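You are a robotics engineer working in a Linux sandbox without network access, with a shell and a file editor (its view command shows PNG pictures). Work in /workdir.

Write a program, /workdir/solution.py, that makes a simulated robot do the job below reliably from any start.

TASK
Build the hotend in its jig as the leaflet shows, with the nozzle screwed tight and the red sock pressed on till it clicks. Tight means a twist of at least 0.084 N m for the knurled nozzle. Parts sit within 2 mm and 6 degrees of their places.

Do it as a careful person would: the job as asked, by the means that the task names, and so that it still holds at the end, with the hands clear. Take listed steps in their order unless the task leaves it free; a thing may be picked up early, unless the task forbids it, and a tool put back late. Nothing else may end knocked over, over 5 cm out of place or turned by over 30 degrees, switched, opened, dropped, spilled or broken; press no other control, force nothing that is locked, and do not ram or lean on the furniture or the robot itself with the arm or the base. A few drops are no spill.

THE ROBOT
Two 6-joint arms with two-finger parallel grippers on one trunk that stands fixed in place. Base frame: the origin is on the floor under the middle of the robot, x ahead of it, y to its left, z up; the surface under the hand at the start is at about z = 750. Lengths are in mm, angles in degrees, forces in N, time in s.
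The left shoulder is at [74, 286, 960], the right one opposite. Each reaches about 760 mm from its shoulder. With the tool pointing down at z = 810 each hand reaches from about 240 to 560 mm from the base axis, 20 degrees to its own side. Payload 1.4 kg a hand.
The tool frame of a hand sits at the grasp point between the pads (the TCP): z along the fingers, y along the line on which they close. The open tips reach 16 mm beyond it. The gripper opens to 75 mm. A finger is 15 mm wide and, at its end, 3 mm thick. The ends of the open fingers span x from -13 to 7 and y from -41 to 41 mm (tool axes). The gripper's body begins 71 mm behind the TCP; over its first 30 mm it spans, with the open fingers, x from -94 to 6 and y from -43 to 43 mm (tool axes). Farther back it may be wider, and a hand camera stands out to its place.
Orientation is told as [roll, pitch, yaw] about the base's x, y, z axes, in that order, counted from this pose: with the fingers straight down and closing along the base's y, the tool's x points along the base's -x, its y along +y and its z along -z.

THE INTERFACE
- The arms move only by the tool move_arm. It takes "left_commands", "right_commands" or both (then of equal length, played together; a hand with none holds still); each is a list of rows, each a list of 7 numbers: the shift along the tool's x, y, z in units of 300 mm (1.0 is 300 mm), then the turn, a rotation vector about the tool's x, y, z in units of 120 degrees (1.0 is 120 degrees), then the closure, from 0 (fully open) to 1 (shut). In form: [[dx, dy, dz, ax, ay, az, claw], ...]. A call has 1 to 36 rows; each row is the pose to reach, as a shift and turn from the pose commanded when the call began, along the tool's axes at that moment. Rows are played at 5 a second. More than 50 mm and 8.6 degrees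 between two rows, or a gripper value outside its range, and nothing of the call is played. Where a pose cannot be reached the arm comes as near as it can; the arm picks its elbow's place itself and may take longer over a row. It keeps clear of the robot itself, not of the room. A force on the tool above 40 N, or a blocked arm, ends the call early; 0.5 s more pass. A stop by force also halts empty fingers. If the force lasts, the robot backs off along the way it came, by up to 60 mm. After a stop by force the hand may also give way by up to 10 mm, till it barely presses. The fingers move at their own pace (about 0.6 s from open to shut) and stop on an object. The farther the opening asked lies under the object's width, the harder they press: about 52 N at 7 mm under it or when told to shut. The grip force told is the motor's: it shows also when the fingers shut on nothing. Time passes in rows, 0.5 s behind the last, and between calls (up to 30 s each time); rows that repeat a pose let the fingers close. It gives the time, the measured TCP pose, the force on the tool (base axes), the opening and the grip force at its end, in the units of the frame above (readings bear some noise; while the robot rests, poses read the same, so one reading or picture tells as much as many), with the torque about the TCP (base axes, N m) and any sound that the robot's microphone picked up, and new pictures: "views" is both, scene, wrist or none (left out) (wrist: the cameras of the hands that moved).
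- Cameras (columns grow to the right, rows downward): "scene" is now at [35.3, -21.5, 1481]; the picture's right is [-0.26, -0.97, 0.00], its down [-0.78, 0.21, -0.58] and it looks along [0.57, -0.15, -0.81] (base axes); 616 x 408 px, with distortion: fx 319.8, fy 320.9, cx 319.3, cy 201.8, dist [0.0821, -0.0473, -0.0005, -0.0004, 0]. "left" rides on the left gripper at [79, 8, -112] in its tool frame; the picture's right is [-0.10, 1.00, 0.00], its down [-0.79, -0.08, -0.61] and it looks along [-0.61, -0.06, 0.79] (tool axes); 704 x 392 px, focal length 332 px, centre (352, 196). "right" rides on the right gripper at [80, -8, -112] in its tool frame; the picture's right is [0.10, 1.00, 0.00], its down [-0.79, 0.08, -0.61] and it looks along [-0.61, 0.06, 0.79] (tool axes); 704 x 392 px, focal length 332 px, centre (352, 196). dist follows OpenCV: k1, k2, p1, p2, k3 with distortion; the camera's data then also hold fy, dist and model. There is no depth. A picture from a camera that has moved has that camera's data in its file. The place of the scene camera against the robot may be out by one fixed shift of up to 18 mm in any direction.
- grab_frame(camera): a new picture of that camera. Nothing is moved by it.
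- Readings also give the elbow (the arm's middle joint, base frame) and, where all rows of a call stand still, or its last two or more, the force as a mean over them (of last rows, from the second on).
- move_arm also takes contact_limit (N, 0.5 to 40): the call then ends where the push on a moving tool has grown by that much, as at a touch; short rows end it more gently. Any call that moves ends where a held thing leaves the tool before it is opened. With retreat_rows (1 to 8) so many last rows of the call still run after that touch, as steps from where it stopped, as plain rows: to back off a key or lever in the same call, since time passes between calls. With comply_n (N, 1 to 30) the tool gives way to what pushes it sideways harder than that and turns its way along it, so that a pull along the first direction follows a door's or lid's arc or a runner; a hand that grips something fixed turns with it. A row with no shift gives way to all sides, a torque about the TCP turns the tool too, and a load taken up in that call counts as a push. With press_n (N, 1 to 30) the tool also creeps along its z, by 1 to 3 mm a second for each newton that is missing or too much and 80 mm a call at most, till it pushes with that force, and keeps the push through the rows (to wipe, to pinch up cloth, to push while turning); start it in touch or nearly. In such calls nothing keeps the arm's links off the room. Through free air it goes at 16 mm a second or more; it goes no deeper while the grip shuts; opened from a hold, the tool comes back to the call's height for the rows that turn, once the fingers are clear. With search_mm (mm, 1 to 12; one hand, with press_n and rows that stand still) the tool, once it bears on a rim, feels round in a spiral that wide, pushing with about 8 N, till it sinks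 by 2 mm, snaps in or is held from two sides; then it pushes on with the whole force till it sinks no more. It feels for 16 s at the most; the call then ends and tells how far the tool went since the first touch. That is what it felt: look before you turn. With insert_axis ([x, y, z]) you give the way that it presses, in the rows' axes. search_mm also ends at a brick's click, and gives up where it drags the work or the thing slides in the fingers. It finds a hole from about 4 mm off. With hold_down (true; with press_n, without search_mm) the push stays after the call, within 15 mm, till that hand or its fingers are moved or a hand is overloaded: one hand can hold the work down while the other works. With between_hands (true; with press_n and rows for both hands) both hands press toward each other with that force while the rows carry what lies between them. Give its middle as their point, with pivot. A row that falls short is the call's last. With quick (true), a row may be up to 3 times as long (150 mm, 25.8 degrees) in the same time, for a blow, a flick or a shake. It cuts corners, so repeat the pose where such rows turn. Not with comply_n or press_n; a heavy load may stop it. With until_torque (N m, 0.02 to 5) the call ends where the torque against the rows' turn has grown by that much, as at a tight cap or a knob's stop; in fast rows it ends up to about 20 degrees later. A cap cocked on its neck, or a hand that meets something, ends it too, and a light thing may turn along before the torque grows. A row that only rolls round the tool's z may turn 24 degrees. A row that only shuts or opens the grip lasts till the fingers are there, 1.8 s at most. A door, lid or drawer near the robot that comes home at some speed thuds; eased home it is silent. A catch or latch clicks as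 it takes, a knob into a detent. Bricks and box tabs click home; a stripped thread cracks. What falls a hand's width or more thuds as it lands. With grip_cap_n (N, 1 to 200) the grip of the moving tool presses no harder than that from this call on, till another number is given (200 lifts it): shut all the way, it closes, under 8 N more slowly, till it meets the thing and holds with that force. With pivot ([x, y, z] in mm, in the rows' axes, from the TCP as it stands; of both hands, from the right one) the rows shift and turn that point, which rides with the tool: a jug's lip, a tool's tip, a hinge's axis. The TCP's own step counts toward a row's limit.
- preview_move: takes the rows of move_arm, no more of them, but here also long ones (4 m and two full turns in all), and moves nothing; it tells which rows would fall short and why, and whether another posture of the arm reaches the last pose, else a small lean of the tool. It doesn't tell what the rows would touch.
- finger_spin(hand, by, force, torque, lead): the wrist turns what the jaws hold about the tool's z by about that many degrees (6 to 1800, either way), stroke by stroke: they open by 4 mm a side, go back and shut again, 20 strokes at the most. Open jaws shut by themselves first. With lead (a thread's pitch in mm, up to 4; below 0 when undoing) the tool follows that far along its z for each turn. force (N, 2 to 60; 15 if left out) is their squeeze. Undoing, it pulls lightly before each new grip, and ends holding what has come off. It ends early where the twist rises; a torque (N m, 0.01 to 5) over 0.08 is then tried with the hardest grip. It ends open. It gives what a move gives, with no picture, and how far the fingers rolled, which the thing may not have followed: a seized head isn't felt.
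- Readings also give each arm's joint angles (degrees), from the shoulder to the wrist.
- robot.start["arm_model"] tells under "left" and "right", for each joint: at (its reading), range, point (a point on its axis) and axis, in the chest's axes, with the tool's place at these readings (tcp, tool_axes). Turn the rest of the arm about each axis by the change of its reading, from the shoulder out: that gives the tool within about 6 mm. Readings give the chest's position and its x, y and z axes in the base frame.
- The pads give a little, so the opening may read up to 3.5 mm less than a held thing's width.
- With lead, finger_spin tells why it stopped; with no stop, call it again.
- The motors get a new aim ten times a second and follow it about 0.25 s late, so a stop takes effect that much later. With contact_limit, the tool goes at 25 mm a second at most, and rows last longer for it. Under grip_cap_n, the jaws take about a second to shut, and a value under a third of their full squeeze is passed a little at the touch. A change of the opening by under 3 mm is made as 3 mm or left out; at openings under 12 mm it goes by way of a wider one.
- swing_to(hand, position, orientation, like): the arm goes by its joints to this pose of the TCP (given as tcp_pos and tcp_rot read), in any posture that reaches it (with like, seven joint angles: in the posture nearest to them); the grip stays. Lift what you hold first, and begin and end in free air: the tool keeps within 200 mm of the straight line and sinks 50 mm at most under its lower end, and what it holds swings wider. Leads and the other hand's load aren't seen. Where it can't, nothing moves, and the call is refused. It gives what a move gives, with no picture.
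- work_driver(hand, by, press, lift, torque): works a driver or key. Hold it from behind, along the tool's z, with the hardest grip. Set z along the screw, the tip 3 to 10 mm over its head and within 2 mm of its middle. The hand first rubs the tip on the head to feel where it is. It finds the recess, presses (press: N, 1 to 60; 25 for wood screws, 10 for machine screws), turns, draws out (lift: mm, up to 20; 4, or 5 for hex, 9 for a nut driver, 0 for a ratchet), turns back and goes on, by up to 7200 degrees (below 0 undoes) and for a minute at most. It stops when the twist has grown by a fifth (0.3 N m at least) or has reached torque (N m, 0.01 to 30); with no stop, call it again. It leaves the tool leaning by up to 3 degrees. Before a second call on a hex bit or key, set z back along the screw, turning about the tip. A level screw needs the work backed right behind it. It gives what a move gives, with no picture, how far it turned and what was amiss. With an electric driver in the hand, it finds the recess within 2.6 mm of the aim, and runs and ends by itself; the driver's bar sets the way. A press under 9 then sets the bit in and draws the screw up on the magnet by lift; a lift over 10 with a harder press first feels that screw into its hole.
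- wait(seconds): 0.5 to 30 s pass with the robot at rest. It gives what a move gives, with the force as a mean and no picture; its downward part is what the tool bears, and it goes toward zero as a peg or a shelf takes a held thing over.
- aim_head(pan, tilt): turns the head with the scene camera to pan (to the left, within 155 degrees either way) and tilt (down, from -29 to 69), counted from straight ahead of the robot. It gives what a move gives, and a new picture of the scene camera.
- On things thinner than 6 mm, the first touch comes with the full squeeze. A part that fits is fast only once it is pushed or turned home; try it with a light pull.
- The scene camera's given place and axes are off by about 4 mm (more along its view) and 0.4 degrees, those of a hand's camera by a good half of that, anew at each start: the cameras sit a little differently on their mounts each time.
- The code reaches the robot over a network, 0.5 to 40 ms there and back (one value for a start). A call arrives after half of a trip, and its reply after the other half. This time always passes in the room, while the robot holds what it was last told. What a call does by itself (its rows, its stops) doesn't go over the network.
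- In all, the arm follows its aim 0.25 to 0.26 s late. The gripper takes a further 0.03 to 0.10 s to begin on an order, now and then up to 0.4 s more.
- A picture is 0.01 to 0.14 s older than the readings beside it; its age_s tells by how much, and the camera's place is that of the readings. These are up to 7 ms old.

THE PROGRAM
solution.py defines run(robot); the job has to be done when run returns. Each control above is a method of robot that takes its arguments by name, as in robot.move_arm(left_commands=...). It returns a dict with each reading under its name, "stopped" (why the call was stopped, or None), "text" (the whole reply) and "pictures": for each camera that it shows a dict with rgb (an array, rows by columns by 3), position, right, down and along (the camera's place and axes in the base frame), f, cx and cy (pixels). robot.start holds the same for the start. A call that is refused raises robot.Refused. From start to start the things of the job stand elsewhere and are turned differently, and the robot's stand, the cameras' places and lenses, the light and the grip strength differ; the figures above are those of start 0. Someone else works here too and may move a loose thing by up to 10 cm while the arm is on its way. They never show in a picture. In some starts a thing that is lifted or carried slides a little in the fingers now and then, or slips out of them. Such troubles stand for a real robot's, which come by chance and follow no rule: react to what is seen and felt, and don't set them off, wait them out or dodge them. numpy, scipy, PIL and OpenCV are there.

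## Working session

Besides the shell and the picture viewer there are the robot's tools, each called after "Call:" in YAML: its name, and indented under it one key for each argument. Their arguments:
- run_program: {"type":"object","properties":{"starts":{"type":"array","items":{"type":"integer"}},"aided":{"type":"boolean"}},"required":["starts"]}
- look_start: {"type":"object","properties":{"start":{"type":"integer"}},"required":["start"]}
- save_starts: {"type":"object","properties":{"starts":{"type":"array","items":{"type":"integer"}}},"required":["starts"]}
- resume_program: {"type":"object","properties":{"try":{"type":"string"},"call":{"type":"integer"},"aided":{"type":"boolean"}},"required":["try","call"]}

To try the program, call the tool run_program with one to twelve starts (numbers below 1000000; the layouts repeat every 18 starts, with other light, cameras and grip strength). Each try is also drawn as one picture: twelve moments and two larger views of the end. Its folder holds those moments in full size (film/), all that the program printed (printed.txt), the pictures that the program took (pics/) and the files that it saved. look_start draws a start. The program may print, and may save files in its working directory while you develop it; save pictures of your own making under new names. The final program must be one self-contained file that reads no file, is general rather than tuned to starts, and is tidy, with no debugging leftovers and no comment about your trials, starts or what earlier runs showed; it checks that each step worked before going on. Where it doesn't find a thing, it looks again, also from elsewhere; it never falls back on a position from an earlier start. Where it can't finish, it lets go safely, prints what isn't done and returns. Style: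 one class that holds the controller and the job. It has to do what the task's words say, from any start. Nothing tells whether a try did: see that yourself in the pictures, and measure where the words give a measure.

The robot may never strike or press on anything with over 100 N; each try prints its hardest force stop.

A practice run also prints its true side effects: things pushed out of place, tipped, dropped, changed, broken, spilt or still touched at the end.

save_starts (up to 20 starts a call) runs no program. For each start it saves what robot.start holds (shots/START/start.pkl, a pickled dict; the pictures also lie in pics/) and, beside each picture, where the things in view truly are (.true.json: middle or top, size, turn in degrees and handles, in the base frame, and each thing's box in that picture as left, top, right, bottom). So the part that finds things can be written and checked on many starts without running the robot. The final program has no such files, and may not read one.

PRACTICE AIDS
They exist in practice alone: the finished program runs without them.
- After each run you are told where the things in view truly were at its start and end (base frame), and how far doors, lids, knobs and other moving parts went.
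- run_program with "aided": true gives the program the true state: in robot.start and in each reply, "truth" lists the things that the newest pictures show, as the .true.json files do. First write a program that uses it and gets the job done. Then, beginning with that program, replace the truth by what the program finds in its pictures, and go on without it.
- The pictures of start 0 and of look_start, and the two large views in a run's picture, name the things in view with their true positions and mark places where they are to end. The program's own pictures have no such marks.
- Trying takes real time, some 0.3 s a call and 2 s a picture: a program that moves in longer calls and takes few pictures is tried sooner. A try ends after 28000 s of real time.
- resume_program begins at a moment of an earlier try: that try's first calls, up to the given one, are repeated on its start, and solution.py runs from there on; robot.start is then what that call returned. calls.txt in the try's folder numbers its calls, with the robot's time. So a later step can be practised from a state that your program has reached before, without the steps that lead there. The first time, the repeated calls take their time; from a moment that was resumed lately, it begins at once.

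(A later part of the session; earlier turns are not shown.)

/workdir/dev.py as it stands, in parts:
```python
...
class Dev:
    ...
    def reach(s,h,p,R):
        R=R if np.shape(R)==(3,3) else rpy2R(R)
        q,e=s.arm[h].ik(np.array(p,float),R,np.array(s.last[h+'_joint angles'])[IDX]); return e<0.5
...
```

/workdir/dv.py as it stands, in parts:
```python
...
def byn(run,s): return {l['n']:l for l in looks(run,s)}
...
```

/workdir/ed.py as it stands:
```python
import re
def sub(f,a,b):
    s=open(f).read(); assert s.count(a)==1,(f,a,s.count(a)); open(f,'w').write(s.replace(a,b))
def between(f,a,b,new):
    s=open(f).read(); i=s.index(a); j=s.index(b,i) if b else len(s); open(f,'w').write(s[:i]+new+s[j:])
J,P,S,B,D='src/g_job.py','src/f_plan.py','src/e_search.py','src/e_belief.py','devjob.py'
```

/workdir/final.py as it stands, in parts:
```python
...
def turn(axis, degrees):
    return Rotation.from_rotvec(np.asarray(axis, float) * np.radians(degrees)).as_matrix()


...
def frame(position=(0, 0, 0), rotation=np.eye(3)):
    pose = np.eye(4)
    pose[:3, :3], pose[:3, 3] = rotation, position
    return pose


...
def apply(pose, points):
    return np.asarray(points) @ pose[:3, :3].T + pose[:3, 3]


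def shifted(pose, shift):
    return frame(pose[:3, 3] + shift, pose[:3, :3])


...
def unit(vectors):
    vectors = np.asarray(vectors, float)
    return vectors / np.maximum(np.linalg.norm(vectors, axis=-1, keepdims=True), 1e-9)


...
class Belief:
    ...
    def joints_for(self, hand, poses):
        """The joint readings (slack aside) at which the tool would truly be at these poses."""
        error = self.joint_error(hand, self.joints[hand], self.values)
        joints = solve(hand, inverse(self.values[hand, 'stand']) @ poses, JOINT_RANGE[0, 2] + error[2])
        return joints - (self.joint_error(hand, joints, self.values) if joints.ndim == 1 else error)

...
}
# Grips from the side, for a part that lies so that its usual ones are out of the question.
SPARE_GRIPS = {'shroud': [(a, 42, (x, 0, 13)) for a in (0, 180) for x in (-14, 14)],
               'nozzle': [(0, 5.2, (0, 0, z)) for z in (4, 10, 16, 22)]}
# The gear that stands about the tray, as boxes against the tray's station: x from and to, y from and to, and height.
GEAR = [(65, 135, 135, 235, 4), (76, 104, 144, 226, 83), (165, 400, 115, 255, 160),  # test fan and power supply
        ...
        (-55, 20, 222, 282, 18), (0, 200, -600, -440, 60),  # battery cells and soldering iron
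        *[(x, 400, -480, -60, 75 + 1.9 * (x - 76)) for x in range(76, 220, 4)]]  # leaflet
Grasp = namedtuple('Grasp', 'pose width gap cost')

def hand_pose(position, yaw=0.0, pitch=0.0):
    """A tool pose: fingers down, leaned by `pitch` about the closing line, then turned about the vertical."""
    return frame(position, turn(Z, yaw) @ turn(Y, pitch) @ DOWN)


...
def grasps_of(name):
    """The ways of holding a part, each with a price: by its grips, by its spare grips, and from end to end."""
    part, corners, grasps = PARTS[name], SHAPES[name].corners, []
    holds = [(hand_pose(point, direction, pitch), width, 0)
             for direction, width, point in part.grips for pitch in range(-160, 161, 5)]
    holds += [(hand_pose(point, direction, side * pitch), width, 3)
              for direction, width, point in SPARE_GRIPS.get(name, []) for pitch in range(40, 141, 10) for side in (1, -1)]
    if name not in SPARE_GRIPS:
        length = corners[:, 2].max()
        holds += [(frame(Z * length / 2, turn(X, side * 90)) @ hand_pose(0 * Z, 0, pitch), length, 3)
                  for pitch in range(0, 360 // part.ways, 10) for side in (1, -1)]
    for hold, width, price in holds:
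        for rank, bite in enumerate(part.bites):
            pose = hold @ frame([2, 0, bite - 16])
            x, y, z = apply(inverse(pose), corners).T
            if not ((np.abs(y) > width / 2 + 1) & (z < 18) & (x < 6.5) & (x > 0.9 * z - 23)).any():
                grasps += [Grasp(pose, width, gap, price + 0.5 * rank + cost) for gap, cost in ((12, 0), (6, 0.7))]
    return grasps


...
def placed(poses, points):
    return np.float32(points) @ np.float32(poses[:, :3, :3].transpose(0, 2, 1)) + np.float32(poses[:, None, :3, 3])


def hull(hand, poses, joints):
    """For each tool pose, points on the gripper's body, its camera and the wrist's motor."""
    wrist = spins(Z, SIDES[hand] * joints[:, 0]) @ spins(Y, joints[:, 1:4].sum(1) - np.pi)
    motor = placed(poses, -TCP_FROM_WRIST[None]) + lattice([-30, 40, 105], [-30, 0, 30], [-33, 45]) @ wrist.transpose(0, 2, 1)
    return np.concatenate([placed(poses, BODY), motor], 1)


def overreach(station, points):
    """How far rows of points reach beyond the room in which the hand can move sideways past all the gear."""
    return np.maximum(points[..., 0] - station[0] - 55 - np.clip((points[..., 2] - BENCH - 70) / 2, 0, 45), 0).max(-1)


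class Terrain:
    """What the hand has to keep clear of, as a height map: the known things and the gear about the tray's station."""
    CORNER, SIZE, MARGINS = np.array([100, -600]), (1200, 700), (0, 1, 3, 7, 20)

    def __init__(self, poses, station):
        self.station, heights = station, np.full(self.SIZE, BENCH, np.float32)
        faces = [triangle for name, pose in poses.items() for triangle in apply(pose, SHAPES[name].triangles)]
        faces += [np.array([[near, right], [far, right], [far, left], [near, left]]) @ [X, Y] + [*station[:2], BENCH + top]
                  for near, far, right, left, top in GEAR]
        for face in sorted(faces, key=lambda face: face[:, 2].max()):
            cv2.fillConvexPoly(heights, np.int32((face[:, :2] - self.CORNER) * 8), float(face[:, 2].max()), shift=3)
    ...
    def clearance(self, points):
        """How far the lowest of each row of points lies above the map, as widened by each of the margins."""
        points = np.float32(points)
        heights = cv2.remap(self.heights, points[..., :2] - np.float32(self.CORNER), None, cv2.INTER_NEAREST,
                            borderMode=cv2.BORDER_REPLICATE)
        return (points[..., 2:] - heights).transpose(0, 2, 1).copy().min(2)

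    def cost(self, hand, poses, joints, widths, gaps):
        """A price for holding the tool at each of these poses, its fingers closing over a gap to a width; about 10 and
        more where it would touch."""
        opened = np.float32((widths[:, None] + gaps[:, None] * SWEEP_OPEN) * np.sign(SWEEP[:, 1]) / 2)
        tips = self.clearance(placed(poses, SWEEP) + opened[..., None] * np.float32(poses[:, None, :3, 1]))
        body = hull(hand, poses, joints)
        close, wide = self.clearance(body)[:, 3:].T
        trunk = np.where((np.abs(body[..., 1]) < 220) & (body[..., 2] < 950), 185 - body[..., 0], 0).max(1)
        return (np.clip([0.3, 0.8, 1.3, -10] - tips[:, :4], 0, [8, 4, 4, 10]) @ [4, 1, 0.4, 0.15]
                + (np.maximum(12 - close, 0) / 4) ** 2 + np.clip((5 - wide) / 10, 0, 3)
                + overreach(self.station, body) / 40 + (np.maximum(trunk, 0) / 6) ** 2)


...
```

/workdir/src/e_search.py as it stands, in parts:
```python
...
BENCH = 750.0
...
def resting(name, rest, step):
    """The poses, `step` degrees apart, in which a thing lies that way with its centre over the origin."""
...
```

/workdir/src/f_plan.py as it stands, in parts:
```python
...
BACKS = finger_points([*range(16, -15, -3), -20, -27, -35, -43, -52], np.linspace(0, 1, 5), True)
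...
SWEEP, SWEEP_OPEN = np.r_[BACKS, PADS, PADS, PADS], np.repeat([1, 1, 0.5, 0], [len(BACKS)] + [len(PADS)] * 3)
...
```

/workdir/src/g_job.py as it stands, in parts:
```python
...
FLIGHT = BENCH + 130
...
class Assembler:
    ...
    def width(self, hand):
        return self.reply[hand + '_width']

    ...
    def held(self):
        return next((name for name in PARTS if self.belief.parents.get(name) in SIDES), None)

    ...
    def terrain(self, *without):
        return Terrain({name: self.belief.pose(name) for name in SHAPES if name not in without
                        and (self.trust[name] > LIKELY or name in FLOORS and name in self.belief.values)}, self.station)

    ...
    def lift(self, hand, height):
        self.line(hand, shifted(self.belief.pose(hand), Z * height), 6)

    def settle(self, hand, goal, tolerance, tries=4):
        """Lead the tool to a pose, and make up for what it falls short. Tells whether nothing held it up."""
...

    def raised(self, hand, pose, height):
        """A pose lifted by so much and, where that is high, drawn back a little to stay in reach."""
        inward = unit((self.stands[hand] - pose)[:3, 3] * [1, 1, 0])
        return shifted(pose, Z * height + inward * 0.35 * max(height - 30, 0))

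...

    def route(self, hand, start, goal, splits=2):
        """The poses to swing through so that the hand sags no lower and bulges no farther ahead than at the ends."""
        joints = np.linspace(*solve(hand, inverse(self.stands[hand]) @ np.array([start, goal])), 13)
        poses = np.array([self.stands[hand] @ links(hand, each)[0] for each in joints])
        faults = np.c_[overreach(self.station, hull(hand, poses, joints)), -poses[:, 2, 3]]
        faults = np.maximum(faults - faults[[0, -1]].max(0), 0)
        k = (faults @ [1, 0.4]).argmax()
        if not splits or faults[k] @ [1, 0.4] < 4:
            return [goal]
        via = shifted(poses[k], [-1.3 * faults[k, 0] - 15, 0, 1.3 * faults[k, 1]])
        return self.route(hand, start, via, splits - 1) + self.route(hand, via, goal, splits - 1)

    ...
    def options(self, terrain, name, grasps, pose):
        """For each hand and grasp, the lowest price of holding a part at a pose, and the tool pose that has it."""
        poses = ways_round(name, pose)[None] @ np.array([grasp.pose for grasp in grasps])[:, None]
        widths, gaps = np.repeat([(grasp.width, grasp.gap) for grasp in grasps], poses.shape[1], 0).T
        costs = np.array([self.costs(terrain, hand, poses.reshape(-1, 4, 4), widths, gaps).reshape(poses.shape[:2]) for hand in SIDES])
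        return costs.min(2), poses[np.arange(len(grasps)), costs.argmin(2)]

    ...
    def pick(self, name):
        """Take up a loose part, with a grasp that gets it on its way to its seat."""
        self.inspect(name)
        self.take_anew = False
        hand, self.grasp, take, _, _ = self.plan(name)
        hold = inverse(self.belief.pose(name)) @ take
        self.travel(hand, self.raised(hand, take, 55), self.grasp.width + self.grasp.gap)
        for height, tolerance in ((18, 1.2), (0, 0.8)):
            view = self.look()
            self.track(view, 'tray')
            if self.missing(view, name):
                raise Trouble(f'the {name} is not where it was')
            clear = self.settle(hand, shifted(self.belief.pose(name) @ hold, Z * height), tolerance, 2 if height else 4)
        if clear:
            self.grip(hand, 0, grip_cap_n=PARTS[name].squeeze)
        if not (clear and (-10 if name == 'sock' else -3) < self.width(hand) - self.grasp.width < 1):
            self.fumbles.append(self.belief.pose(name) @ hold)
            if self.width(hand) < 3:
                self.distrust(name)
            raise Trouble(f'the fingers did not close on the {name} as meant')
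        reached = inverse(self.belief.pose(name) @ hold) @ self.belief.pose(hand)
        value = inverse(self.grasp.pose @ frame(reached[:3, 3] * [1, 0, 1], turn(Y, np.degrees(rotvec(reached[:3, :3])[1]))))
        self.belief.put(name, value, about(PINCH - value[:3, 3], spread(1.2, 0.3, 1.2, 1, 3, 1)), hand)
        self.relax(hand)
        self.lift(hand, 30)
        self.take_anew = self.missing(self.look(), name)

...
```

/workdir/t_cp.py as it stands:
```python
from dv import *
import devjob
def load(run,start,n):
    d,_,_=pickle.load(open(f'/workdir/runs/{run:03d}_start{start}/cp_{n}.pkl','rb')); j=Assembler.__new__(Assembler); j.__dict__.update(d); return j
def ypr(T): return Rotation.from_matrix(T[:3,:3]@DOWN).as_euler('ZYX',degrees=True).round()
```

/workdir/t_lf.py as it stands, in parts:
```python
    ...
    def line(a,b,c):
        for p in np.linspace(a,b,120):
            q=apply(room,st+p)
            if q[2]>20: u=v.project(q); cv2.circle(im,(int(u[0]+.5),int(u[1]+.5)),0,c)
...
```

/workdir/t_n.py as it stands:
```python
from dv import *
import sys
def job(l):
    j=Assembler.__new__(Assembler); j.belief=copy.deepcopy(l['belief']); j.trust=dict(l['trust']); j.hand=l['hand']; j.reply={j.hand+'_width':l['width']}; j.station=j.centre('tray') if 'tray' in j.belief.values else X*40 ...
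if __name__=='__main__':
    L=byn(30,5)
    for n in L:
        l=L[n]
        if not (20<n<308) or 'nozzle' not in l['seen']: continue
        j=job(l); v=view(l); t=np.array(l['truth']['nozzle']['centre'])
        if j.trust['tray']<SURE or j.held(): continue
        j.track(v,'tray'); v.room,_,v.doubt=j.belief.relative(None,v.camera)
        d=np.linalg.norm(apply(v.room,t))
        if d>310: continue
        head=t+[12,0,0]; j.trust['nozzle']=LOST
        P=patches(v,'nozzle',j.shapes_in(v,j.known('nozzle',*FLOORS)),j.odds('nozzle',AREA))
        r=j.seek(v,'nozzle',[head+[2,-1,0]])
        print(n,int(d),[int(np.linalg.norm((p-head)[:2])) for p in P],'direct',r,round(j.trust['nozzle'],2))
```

View /workdir/v/a.png

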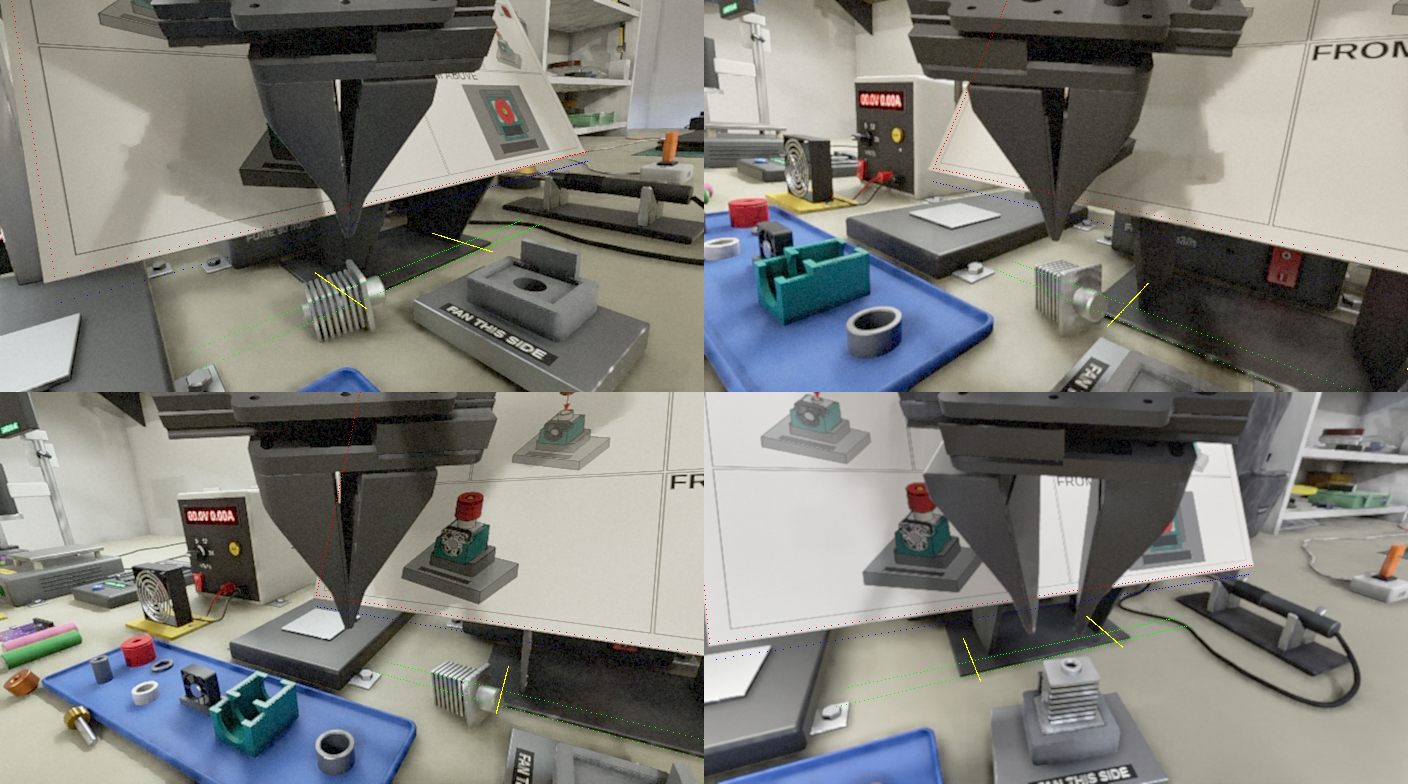

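```bash
cd /workdir; export OPENBLAS_NUM_THREADS=1; cat > e5.py <<'E'
from ed import *
between(P,"# Grips from the side, for a part","# The gear that stands",'''# Spare grips, for a part that lies so that its usual ones are out of the question: from the side, and from end to end
# (between two heights, at a distance from the axis).
SIDE_GRIPS = {'cooler': [(a, 13, (0, 0, 4)) for a in (0, 90)], 'nozzle': [(0, 5.2, (0, 0, z)) for z in (4, 10, 16, 22)],
              'shroud': [(a, 42, (x, 0, 13)) for a in (0, 180) for x in (-14, 14)]}
END_GRIPS = {'cooler': [(0, 47.6, 0), (12.6, 44.6, 13)], 'fan': [(0, 30, 0)], 'ring': [(0, 9.9, 0)], 'core': [(0, 15.7, 0)],
             'sock': [(0, 21.8, 0)]}
''')
sub(P,"""        *[(x, 400, -480, -60, 75 + 1.9 * (x - 76)) for x in range(76, 220, 4)]]  # leaflet
""","""        (92, 230, -352, -188, 3), (112, 400, -480, -90, 75)]  # leaflet's stand
# The leaflet leans back over its stand: x and height of its lower edge, its slope, and y of its left side.
LEAFLET = (76, 75, 1.9, -55)
""")
between(P,"    holds += [(hand_pose(point, direction, side * pitch), width, 3)","    for hold, width, price in holds:",'''    holds += [(hand_pose(point, direction, side * pitch), width, 3) for direction, width, point in SIDE_GRIPS.get(name, [])
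              for pitch in range(40, 141, 5 if name == 'cooler' else 10) for side in (1, -1)]
    holds += [(frame(Z * (low + high) / 2, turn(X, side * 90)) @ hand_pose(0 * Z, 0, pitch) @ frame(-Z * out), high - low, 3 + out / 4)
              for low, high, out in END_GRIPS.get(name, []) for pitch in range(0, 360 // part.ways, 5) for side in (1, -1)]
''')
sub(P,'by its grips, by its spare grips, and from end to end."""','by its usual grips and by the spare ones."""')
sub(P,"""class Terrain:
    \"\"\"What the hand has to keep clear of, as a height map: the known things and the gear about the tray's station.\"\"\"
""","""def before_leaflet(station, points):
    \"\"\"How far points lie in front of the leaflet or, where they are lower, of its edge.\"\"\"
    edge, height, slope, side = LEAFLET
    face = station[0] + edge + np.maximum(points[..., 2] - BENCH - height, 0) / slope
    return np.maximum(face - points[..., 0], points[..., 1] - station[1] - side)


class Terrain:
    \"\"\"What the hand has to keep clear of: the leaflet, and a height map of the known things and the gear.\"\"\"
""")
between(P,"        tips = self.clearance(placed","        close, wide",'''        swept = placed(poses, SWEEP) + opened[..., None] * np.float32(poses[:, None, :3, 1])
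        tips, body = self.clearance(swept), hull(hand, poses, joints)
        points = np.concatenate([swept[:, :len(BACKS)], np.float32(body)], 1)
        before = before_leaflet(self.station, points)
        gap = np.maximum(before, BENCH + LEAFLET[1] - points[..., 2]).min(1)
''')
sub(P,"""                + (np.maximum(12 - close, 0) / 4) ** 2 + np.clip((5 - wide) / 10, 0, 3)
""","""                + (np.maximum(12 - close, 0) / 4) ** 2 + np.clip(np.maximum((5 - wide) / 10, (23 - gap) / 5), 0, 3)
                + (np.maximum(14 - gap, 0) / 2.8) ** 2 + 3 * (before.min(1) < 5)
""")
between(J,"    def raised(","    def route(",'''    def extent(self, hand, pose):
        """Points on the hand and on what it holds, with the tool at a pose."""
        name, spread_out = self.held(), np.outer(np.sign(BACKS[:, 1]), Y) * self.width(hand) / 2
        load = apply(self.belief.values[name], SHAPES[name].corners) if name and hand == self.hand else np.zeros((0, 3))
        return np.r_[hull(hand, pose[None], self.belief.joints_for(hand, pose)[None])[0], apply(pose, np.r_[BACKS + spread_out, load])]

    def raised(self, hand, pose, height):
        """A pose lifted by so much, out from under the leaflet and, where it is high, drawn back to stay in reach."""
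        inward = unit((self.stands[hand] - pose)[:3, 3] * [1, 1, 0])
        pose = shifted(pose, Z * height + inward * 0.35 * max(height - 30, 0))
        return shifted(pose, X * np.clip(before_leaflet(self.station, self.extent(hand, pose)).min() - 6, -1.2 * height, 0))

    def aloft(self, hand, pose):
        """The pose from which the tool comes down to a given one: over all the parts, and in front of all the gear."""
        pose = self.raised(hand, pose, max(FLIGHT - pose[2, 3], 0))
        return shifted(pose, -X * overreach(self.station, self.extent(hand, pose)))

''')
sub(J,"        self.line(hand, shifted(self.belief.pose(hand), Z * height), 6)\n","        self.line(hand, self.raised(hand, self.belief.pose(hand), height), 6)\n")
sub(J,"clear = self.settle(hand, shifted(self.belief.pose(name) @ hold, Z * height), tolerance, 2 if height else 4)","clear = self.settle(hand, self.raised(hand, self.belief.pose(name) @ hold, height), tolerance, 2 if height else 4)")
E
python3 e5.py; cat > t_ul.py <<'E'
from t_n import *
from t_cp import ypr
l=byn(34,81)[93]
def trial(pose):
    j=job(l); j.trust['cooler']=0.2; j.belief.values['cooler']=pose
    gr=grasps_of('cooler'); T=j.terrain('cooler')
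    c,p=j.options(T,'cooler',gr,pose); c=c+[g.cost for g in gr]
    s,k=np.unravel_index(c.argmin(),c.shape); return c[s,k],gr[k],p[s,k],j
c,g,p,j=trial(l['belief'].values['cooler']); print(c,g.width,g.gap,ypr(p),p[:3,3]-j.station,len(grasps_of('cooler')))
for rest in ((97.5,0),(0,97.5)):
  for x,y in ((70,-130),(83,-130),(90,-130),(83,-180)):
    out=[]
    for pose in resting('cooler',rest,20):
        c,g,p,_=trial(shifted(pose,[j.station[0]+x,j.station[1]+y,BENCH])); out.append('%3.0f/%2.0f'%(min(c,99),g.width))
    print(rest,x,y,' '.join(out),flush=True)
E
time python3 t_ul.py
```

```text
45.46197472728686 32.0 6 [ -6. -55. -14.] [  66.4 -168.3   24.4] 874
(97.5, 0) 70 -130  10/32  21/32  25/13  10/13   7/13   7/13   6/13  25/13  21/32  10/32  16/32  20/32  42/28  13/28  13/28  25/28  24/32  15/32
(97.5, 0) 83 -130  24/32  47/32  64/13  29/13  13/13  13/13  10/13  60/13  47/32  24/32  33/32  44/32  76/28  29/28  24/28  25/28  47/32  21/32
(97.5, 0) 90 -130  35/32  50/32  99/13  37/13  28/13  28/13  18/13  99/13  50/32  35/32  40/32  55/32  91/28  56/28  44/28  35/28  77/32  40/32
(97.5, 0) 83 -180  24/32  47/32  59/13  11/13  13/13  13/13  15/13  59/13  47/32  24/32  33/32  39/32  24/28  24/28  25/28  37/28  46/32  33/32
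(0, 97.5) 70 -130   4/13   5/13   7/13  25/13  12/32  11/32  14/32  29/32   9/22   3/22  13/22  18/22  15/32  11/32  12/32  16/48   8/13   5/13
(0, 97.5) 83 -130   8/13  15/13  21/13  63/32  25/32  26/32  32/32  58/22  17/22  16/22  27/22  40/22  32/32  26/32  25/32  37/48  35/13  11/13
(0, 97.5) 90 -130  21/13  37/13  30/13  81/32  44/32  41/32  39/32  87/32  44/22  34/22  36/22  67/22  40/32  41/32  44/32  58/48  54/13  12/13
(0, 97.5) 83 -180   8/13  12/13  35/13  47/48  25/32  26/32  32/32  43/32  27/22  16/22  27/22  38/22  32/32  26/32  25/32  57/32  35/13  15/13
real	0m45.787s
user	0m42.579s
sys	0m2.832s
```

```bash
cd /workdir; export OPENBLAS_NUM_THREADS=1; cat > t_ul2.py <<'E'
exec(open('t_ul.py').read().split("c,g,p,j=")[0])
def parts(pose):
    c,g,P,j=trial(pose); T=j.terrain('cooler'); hand='left'; q=j.belief.joints_for(hand,P)
    sw=apply(P,SWEEP+np.outer((g.width+g.gap*SWEEP_OPEN)*np.sign(SWEEP[:,1])/2,Y)); b=hull(hand,P[None],q[None])[0]
    pts=np.r_[sw,b]; gap=np.maximum(before_leaflet(j.station,pts),BENCH+75-pts[:,2])
    cl=T.clearance(b[:,None])
    print('%.0f'%c,g.width,ypr(P),(P[:3,3]-j.station).round(),'tips',T.clearance(sw[None])[0].round(1),'body',cl.min(0).round(),(b[cl[:,3].argmin()]-j.station).round(),'gap %.1f'%gap.min(),(pts[gap.argmin()]-j.station).round(),'over',overreach(j.station,b).round())
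parts(l['belief'].values['cooler'])
j=job(l)
for pose in resting('cooler',(97.5,0),20)[:4]+resting('cooler',(97.5,0),20)[10:14]: parts(shifted(pose,[j.station[0]+83,j.station[1]-130,BENCH]))
E
python3 t_ul2.py
```

```text
45 32.0 [ -6. -55. -14.] [  66. -168.   24.] tips [12.2 12.2 12.2 12.2 11.5] body [ 5.  5.  5.  5. -4.] [ -67. -106.    0.] gap -0.6 [  79. -143.   75.] over 0.0
24 32.0 [-11. -54.  13.] [  61. -132.   21.] tips [ 8.3  8.3  8.3  6.6 -5.6] body [3. 3. 3. 3. 3.] [ -84. -151.   -2.] gap 8.5 [  68. -114.   67.] over 0.0
47 32.0 [ 11. -49.  12.] [  65. -139.   23.] tips [9.4 9.4 9.4 9.4 5.2] body [18. 18. 18. 18. 18.] [ -66. -209.   13.] gap -1.9 [  84. -165.   72.] over 9.0
64 13 [-50. -42.  -0.] [  62. -104.   19.] tips [  1.1  -1.1  -3.3  -7.8 -12.2] body [  21.   21.   21.   21. -107.] [-3.  6. 50.] gap -5.5 [113. -95. 130.] over 26.0
29 13 [-30. -42.  -0.] [  54. -113.   19.] tips [  2.7   2.7   0.5  -1.7 -12.2] body [36. 36. 36. 36. 26.] [ 24. -70.  62.] gap 2.3 [  74. -111.   70.] over 12.0
33 32.0 [ 29. -49. -12.] [  63. -135.   23.] tips [9.7 9.7 9.5 7.6 0.2] body [18. 18. 18. 18. 18.] [ -82. -165.   13.] gap 2.2 [  77. -145.   68.] over 0.0
44 32.0 [-135.   35.    9.] [  71. -136.   30.] tips [ 10.3   9.3   9.3   7.2 -51.1] body [11.  8.  8.  8.  5.] [  13. -243.   34.] gap -0.5 [  78. -174.   73.] over 3.0
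76 28 [-30. -52.   0.] [  65. -120.   13.] tips [ -4.1  -4.1  -4.1  -6.1 -17.1] body [ 4.  4. -5. -6. -6.] [-51. -27.  -1.] gap 0.1 [  80. -105.   77.] over 8.0
29 28 [-10. -47.   0.] [  63. -127.   14.] tips [  1.2  -1.4  -3.9  -3.9 -16.9] body [18. 18. 18. 18. 18.] [ -86. -123.   13.] gap 2.3 [  78. -109.   78.] over 2.0
```

```bash
cd /workdir; ls; wc -l src/*
```

```text
__pycache__
an1.py
an2.py
an3.py
an4.py
build.py
bun.py
dev.py
devjob.py
dv.py
e1.py
e2.py
e3.py
e4.py
e5.py
ed.py
fin3.pkl
final.py
geo.py
jigfits.pkl
kin.py
lg.py
m2.py
m_all.py
m_all2.py
m_col.py
m_fin.py
m_fin2.py
m_fin3.py
m_jig.py
m_parts.py
m_stack.py
m_tray.py
mock.py
mont.py
old_shapes.py
pics
plt.py
runs
sheet.py
shots
sights.pkl
sol_dev.py
solution.py
src
src_old1
src_old2
src_old3
src_old4
src_old5
src_old6
start0
t.py
t1.py
t2.py
t3.py
t4.py
t5.py
t6.py
t_a.py
t_an.py
t_an2.py
t_b.py
t_c.py
t_cp.py
t_cp2.py
t_feat.py
t_feat2.py
t_g.py
t_g2.py
t_j.py
t_lag.py
t_lf.py
t_mv.py
t_n.py
t_neg.py
t_off.py
t_p.py
t_p2.py
t_pat.py
t_r.py
t_rep.py
t_ring.py
t_s2.py
t_s3.py
t_sc.py
t_search.py
t_set.py
t_trk.py
t_ul.py
t_ul2.py
t_v1.py
t_z.py
tab.py
tab2.py
v
vis0.py
      0 src/__pycache__
    115 src/a_geo.py
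     65 src/b_shapes.py
     86 src/c_arm.py
    167 src/d_sight.py
    170 src/e_belief.py
    103 src/e_search.py
    151 src/f_plan.py
    835 src/g_job.py
   1692 total
```

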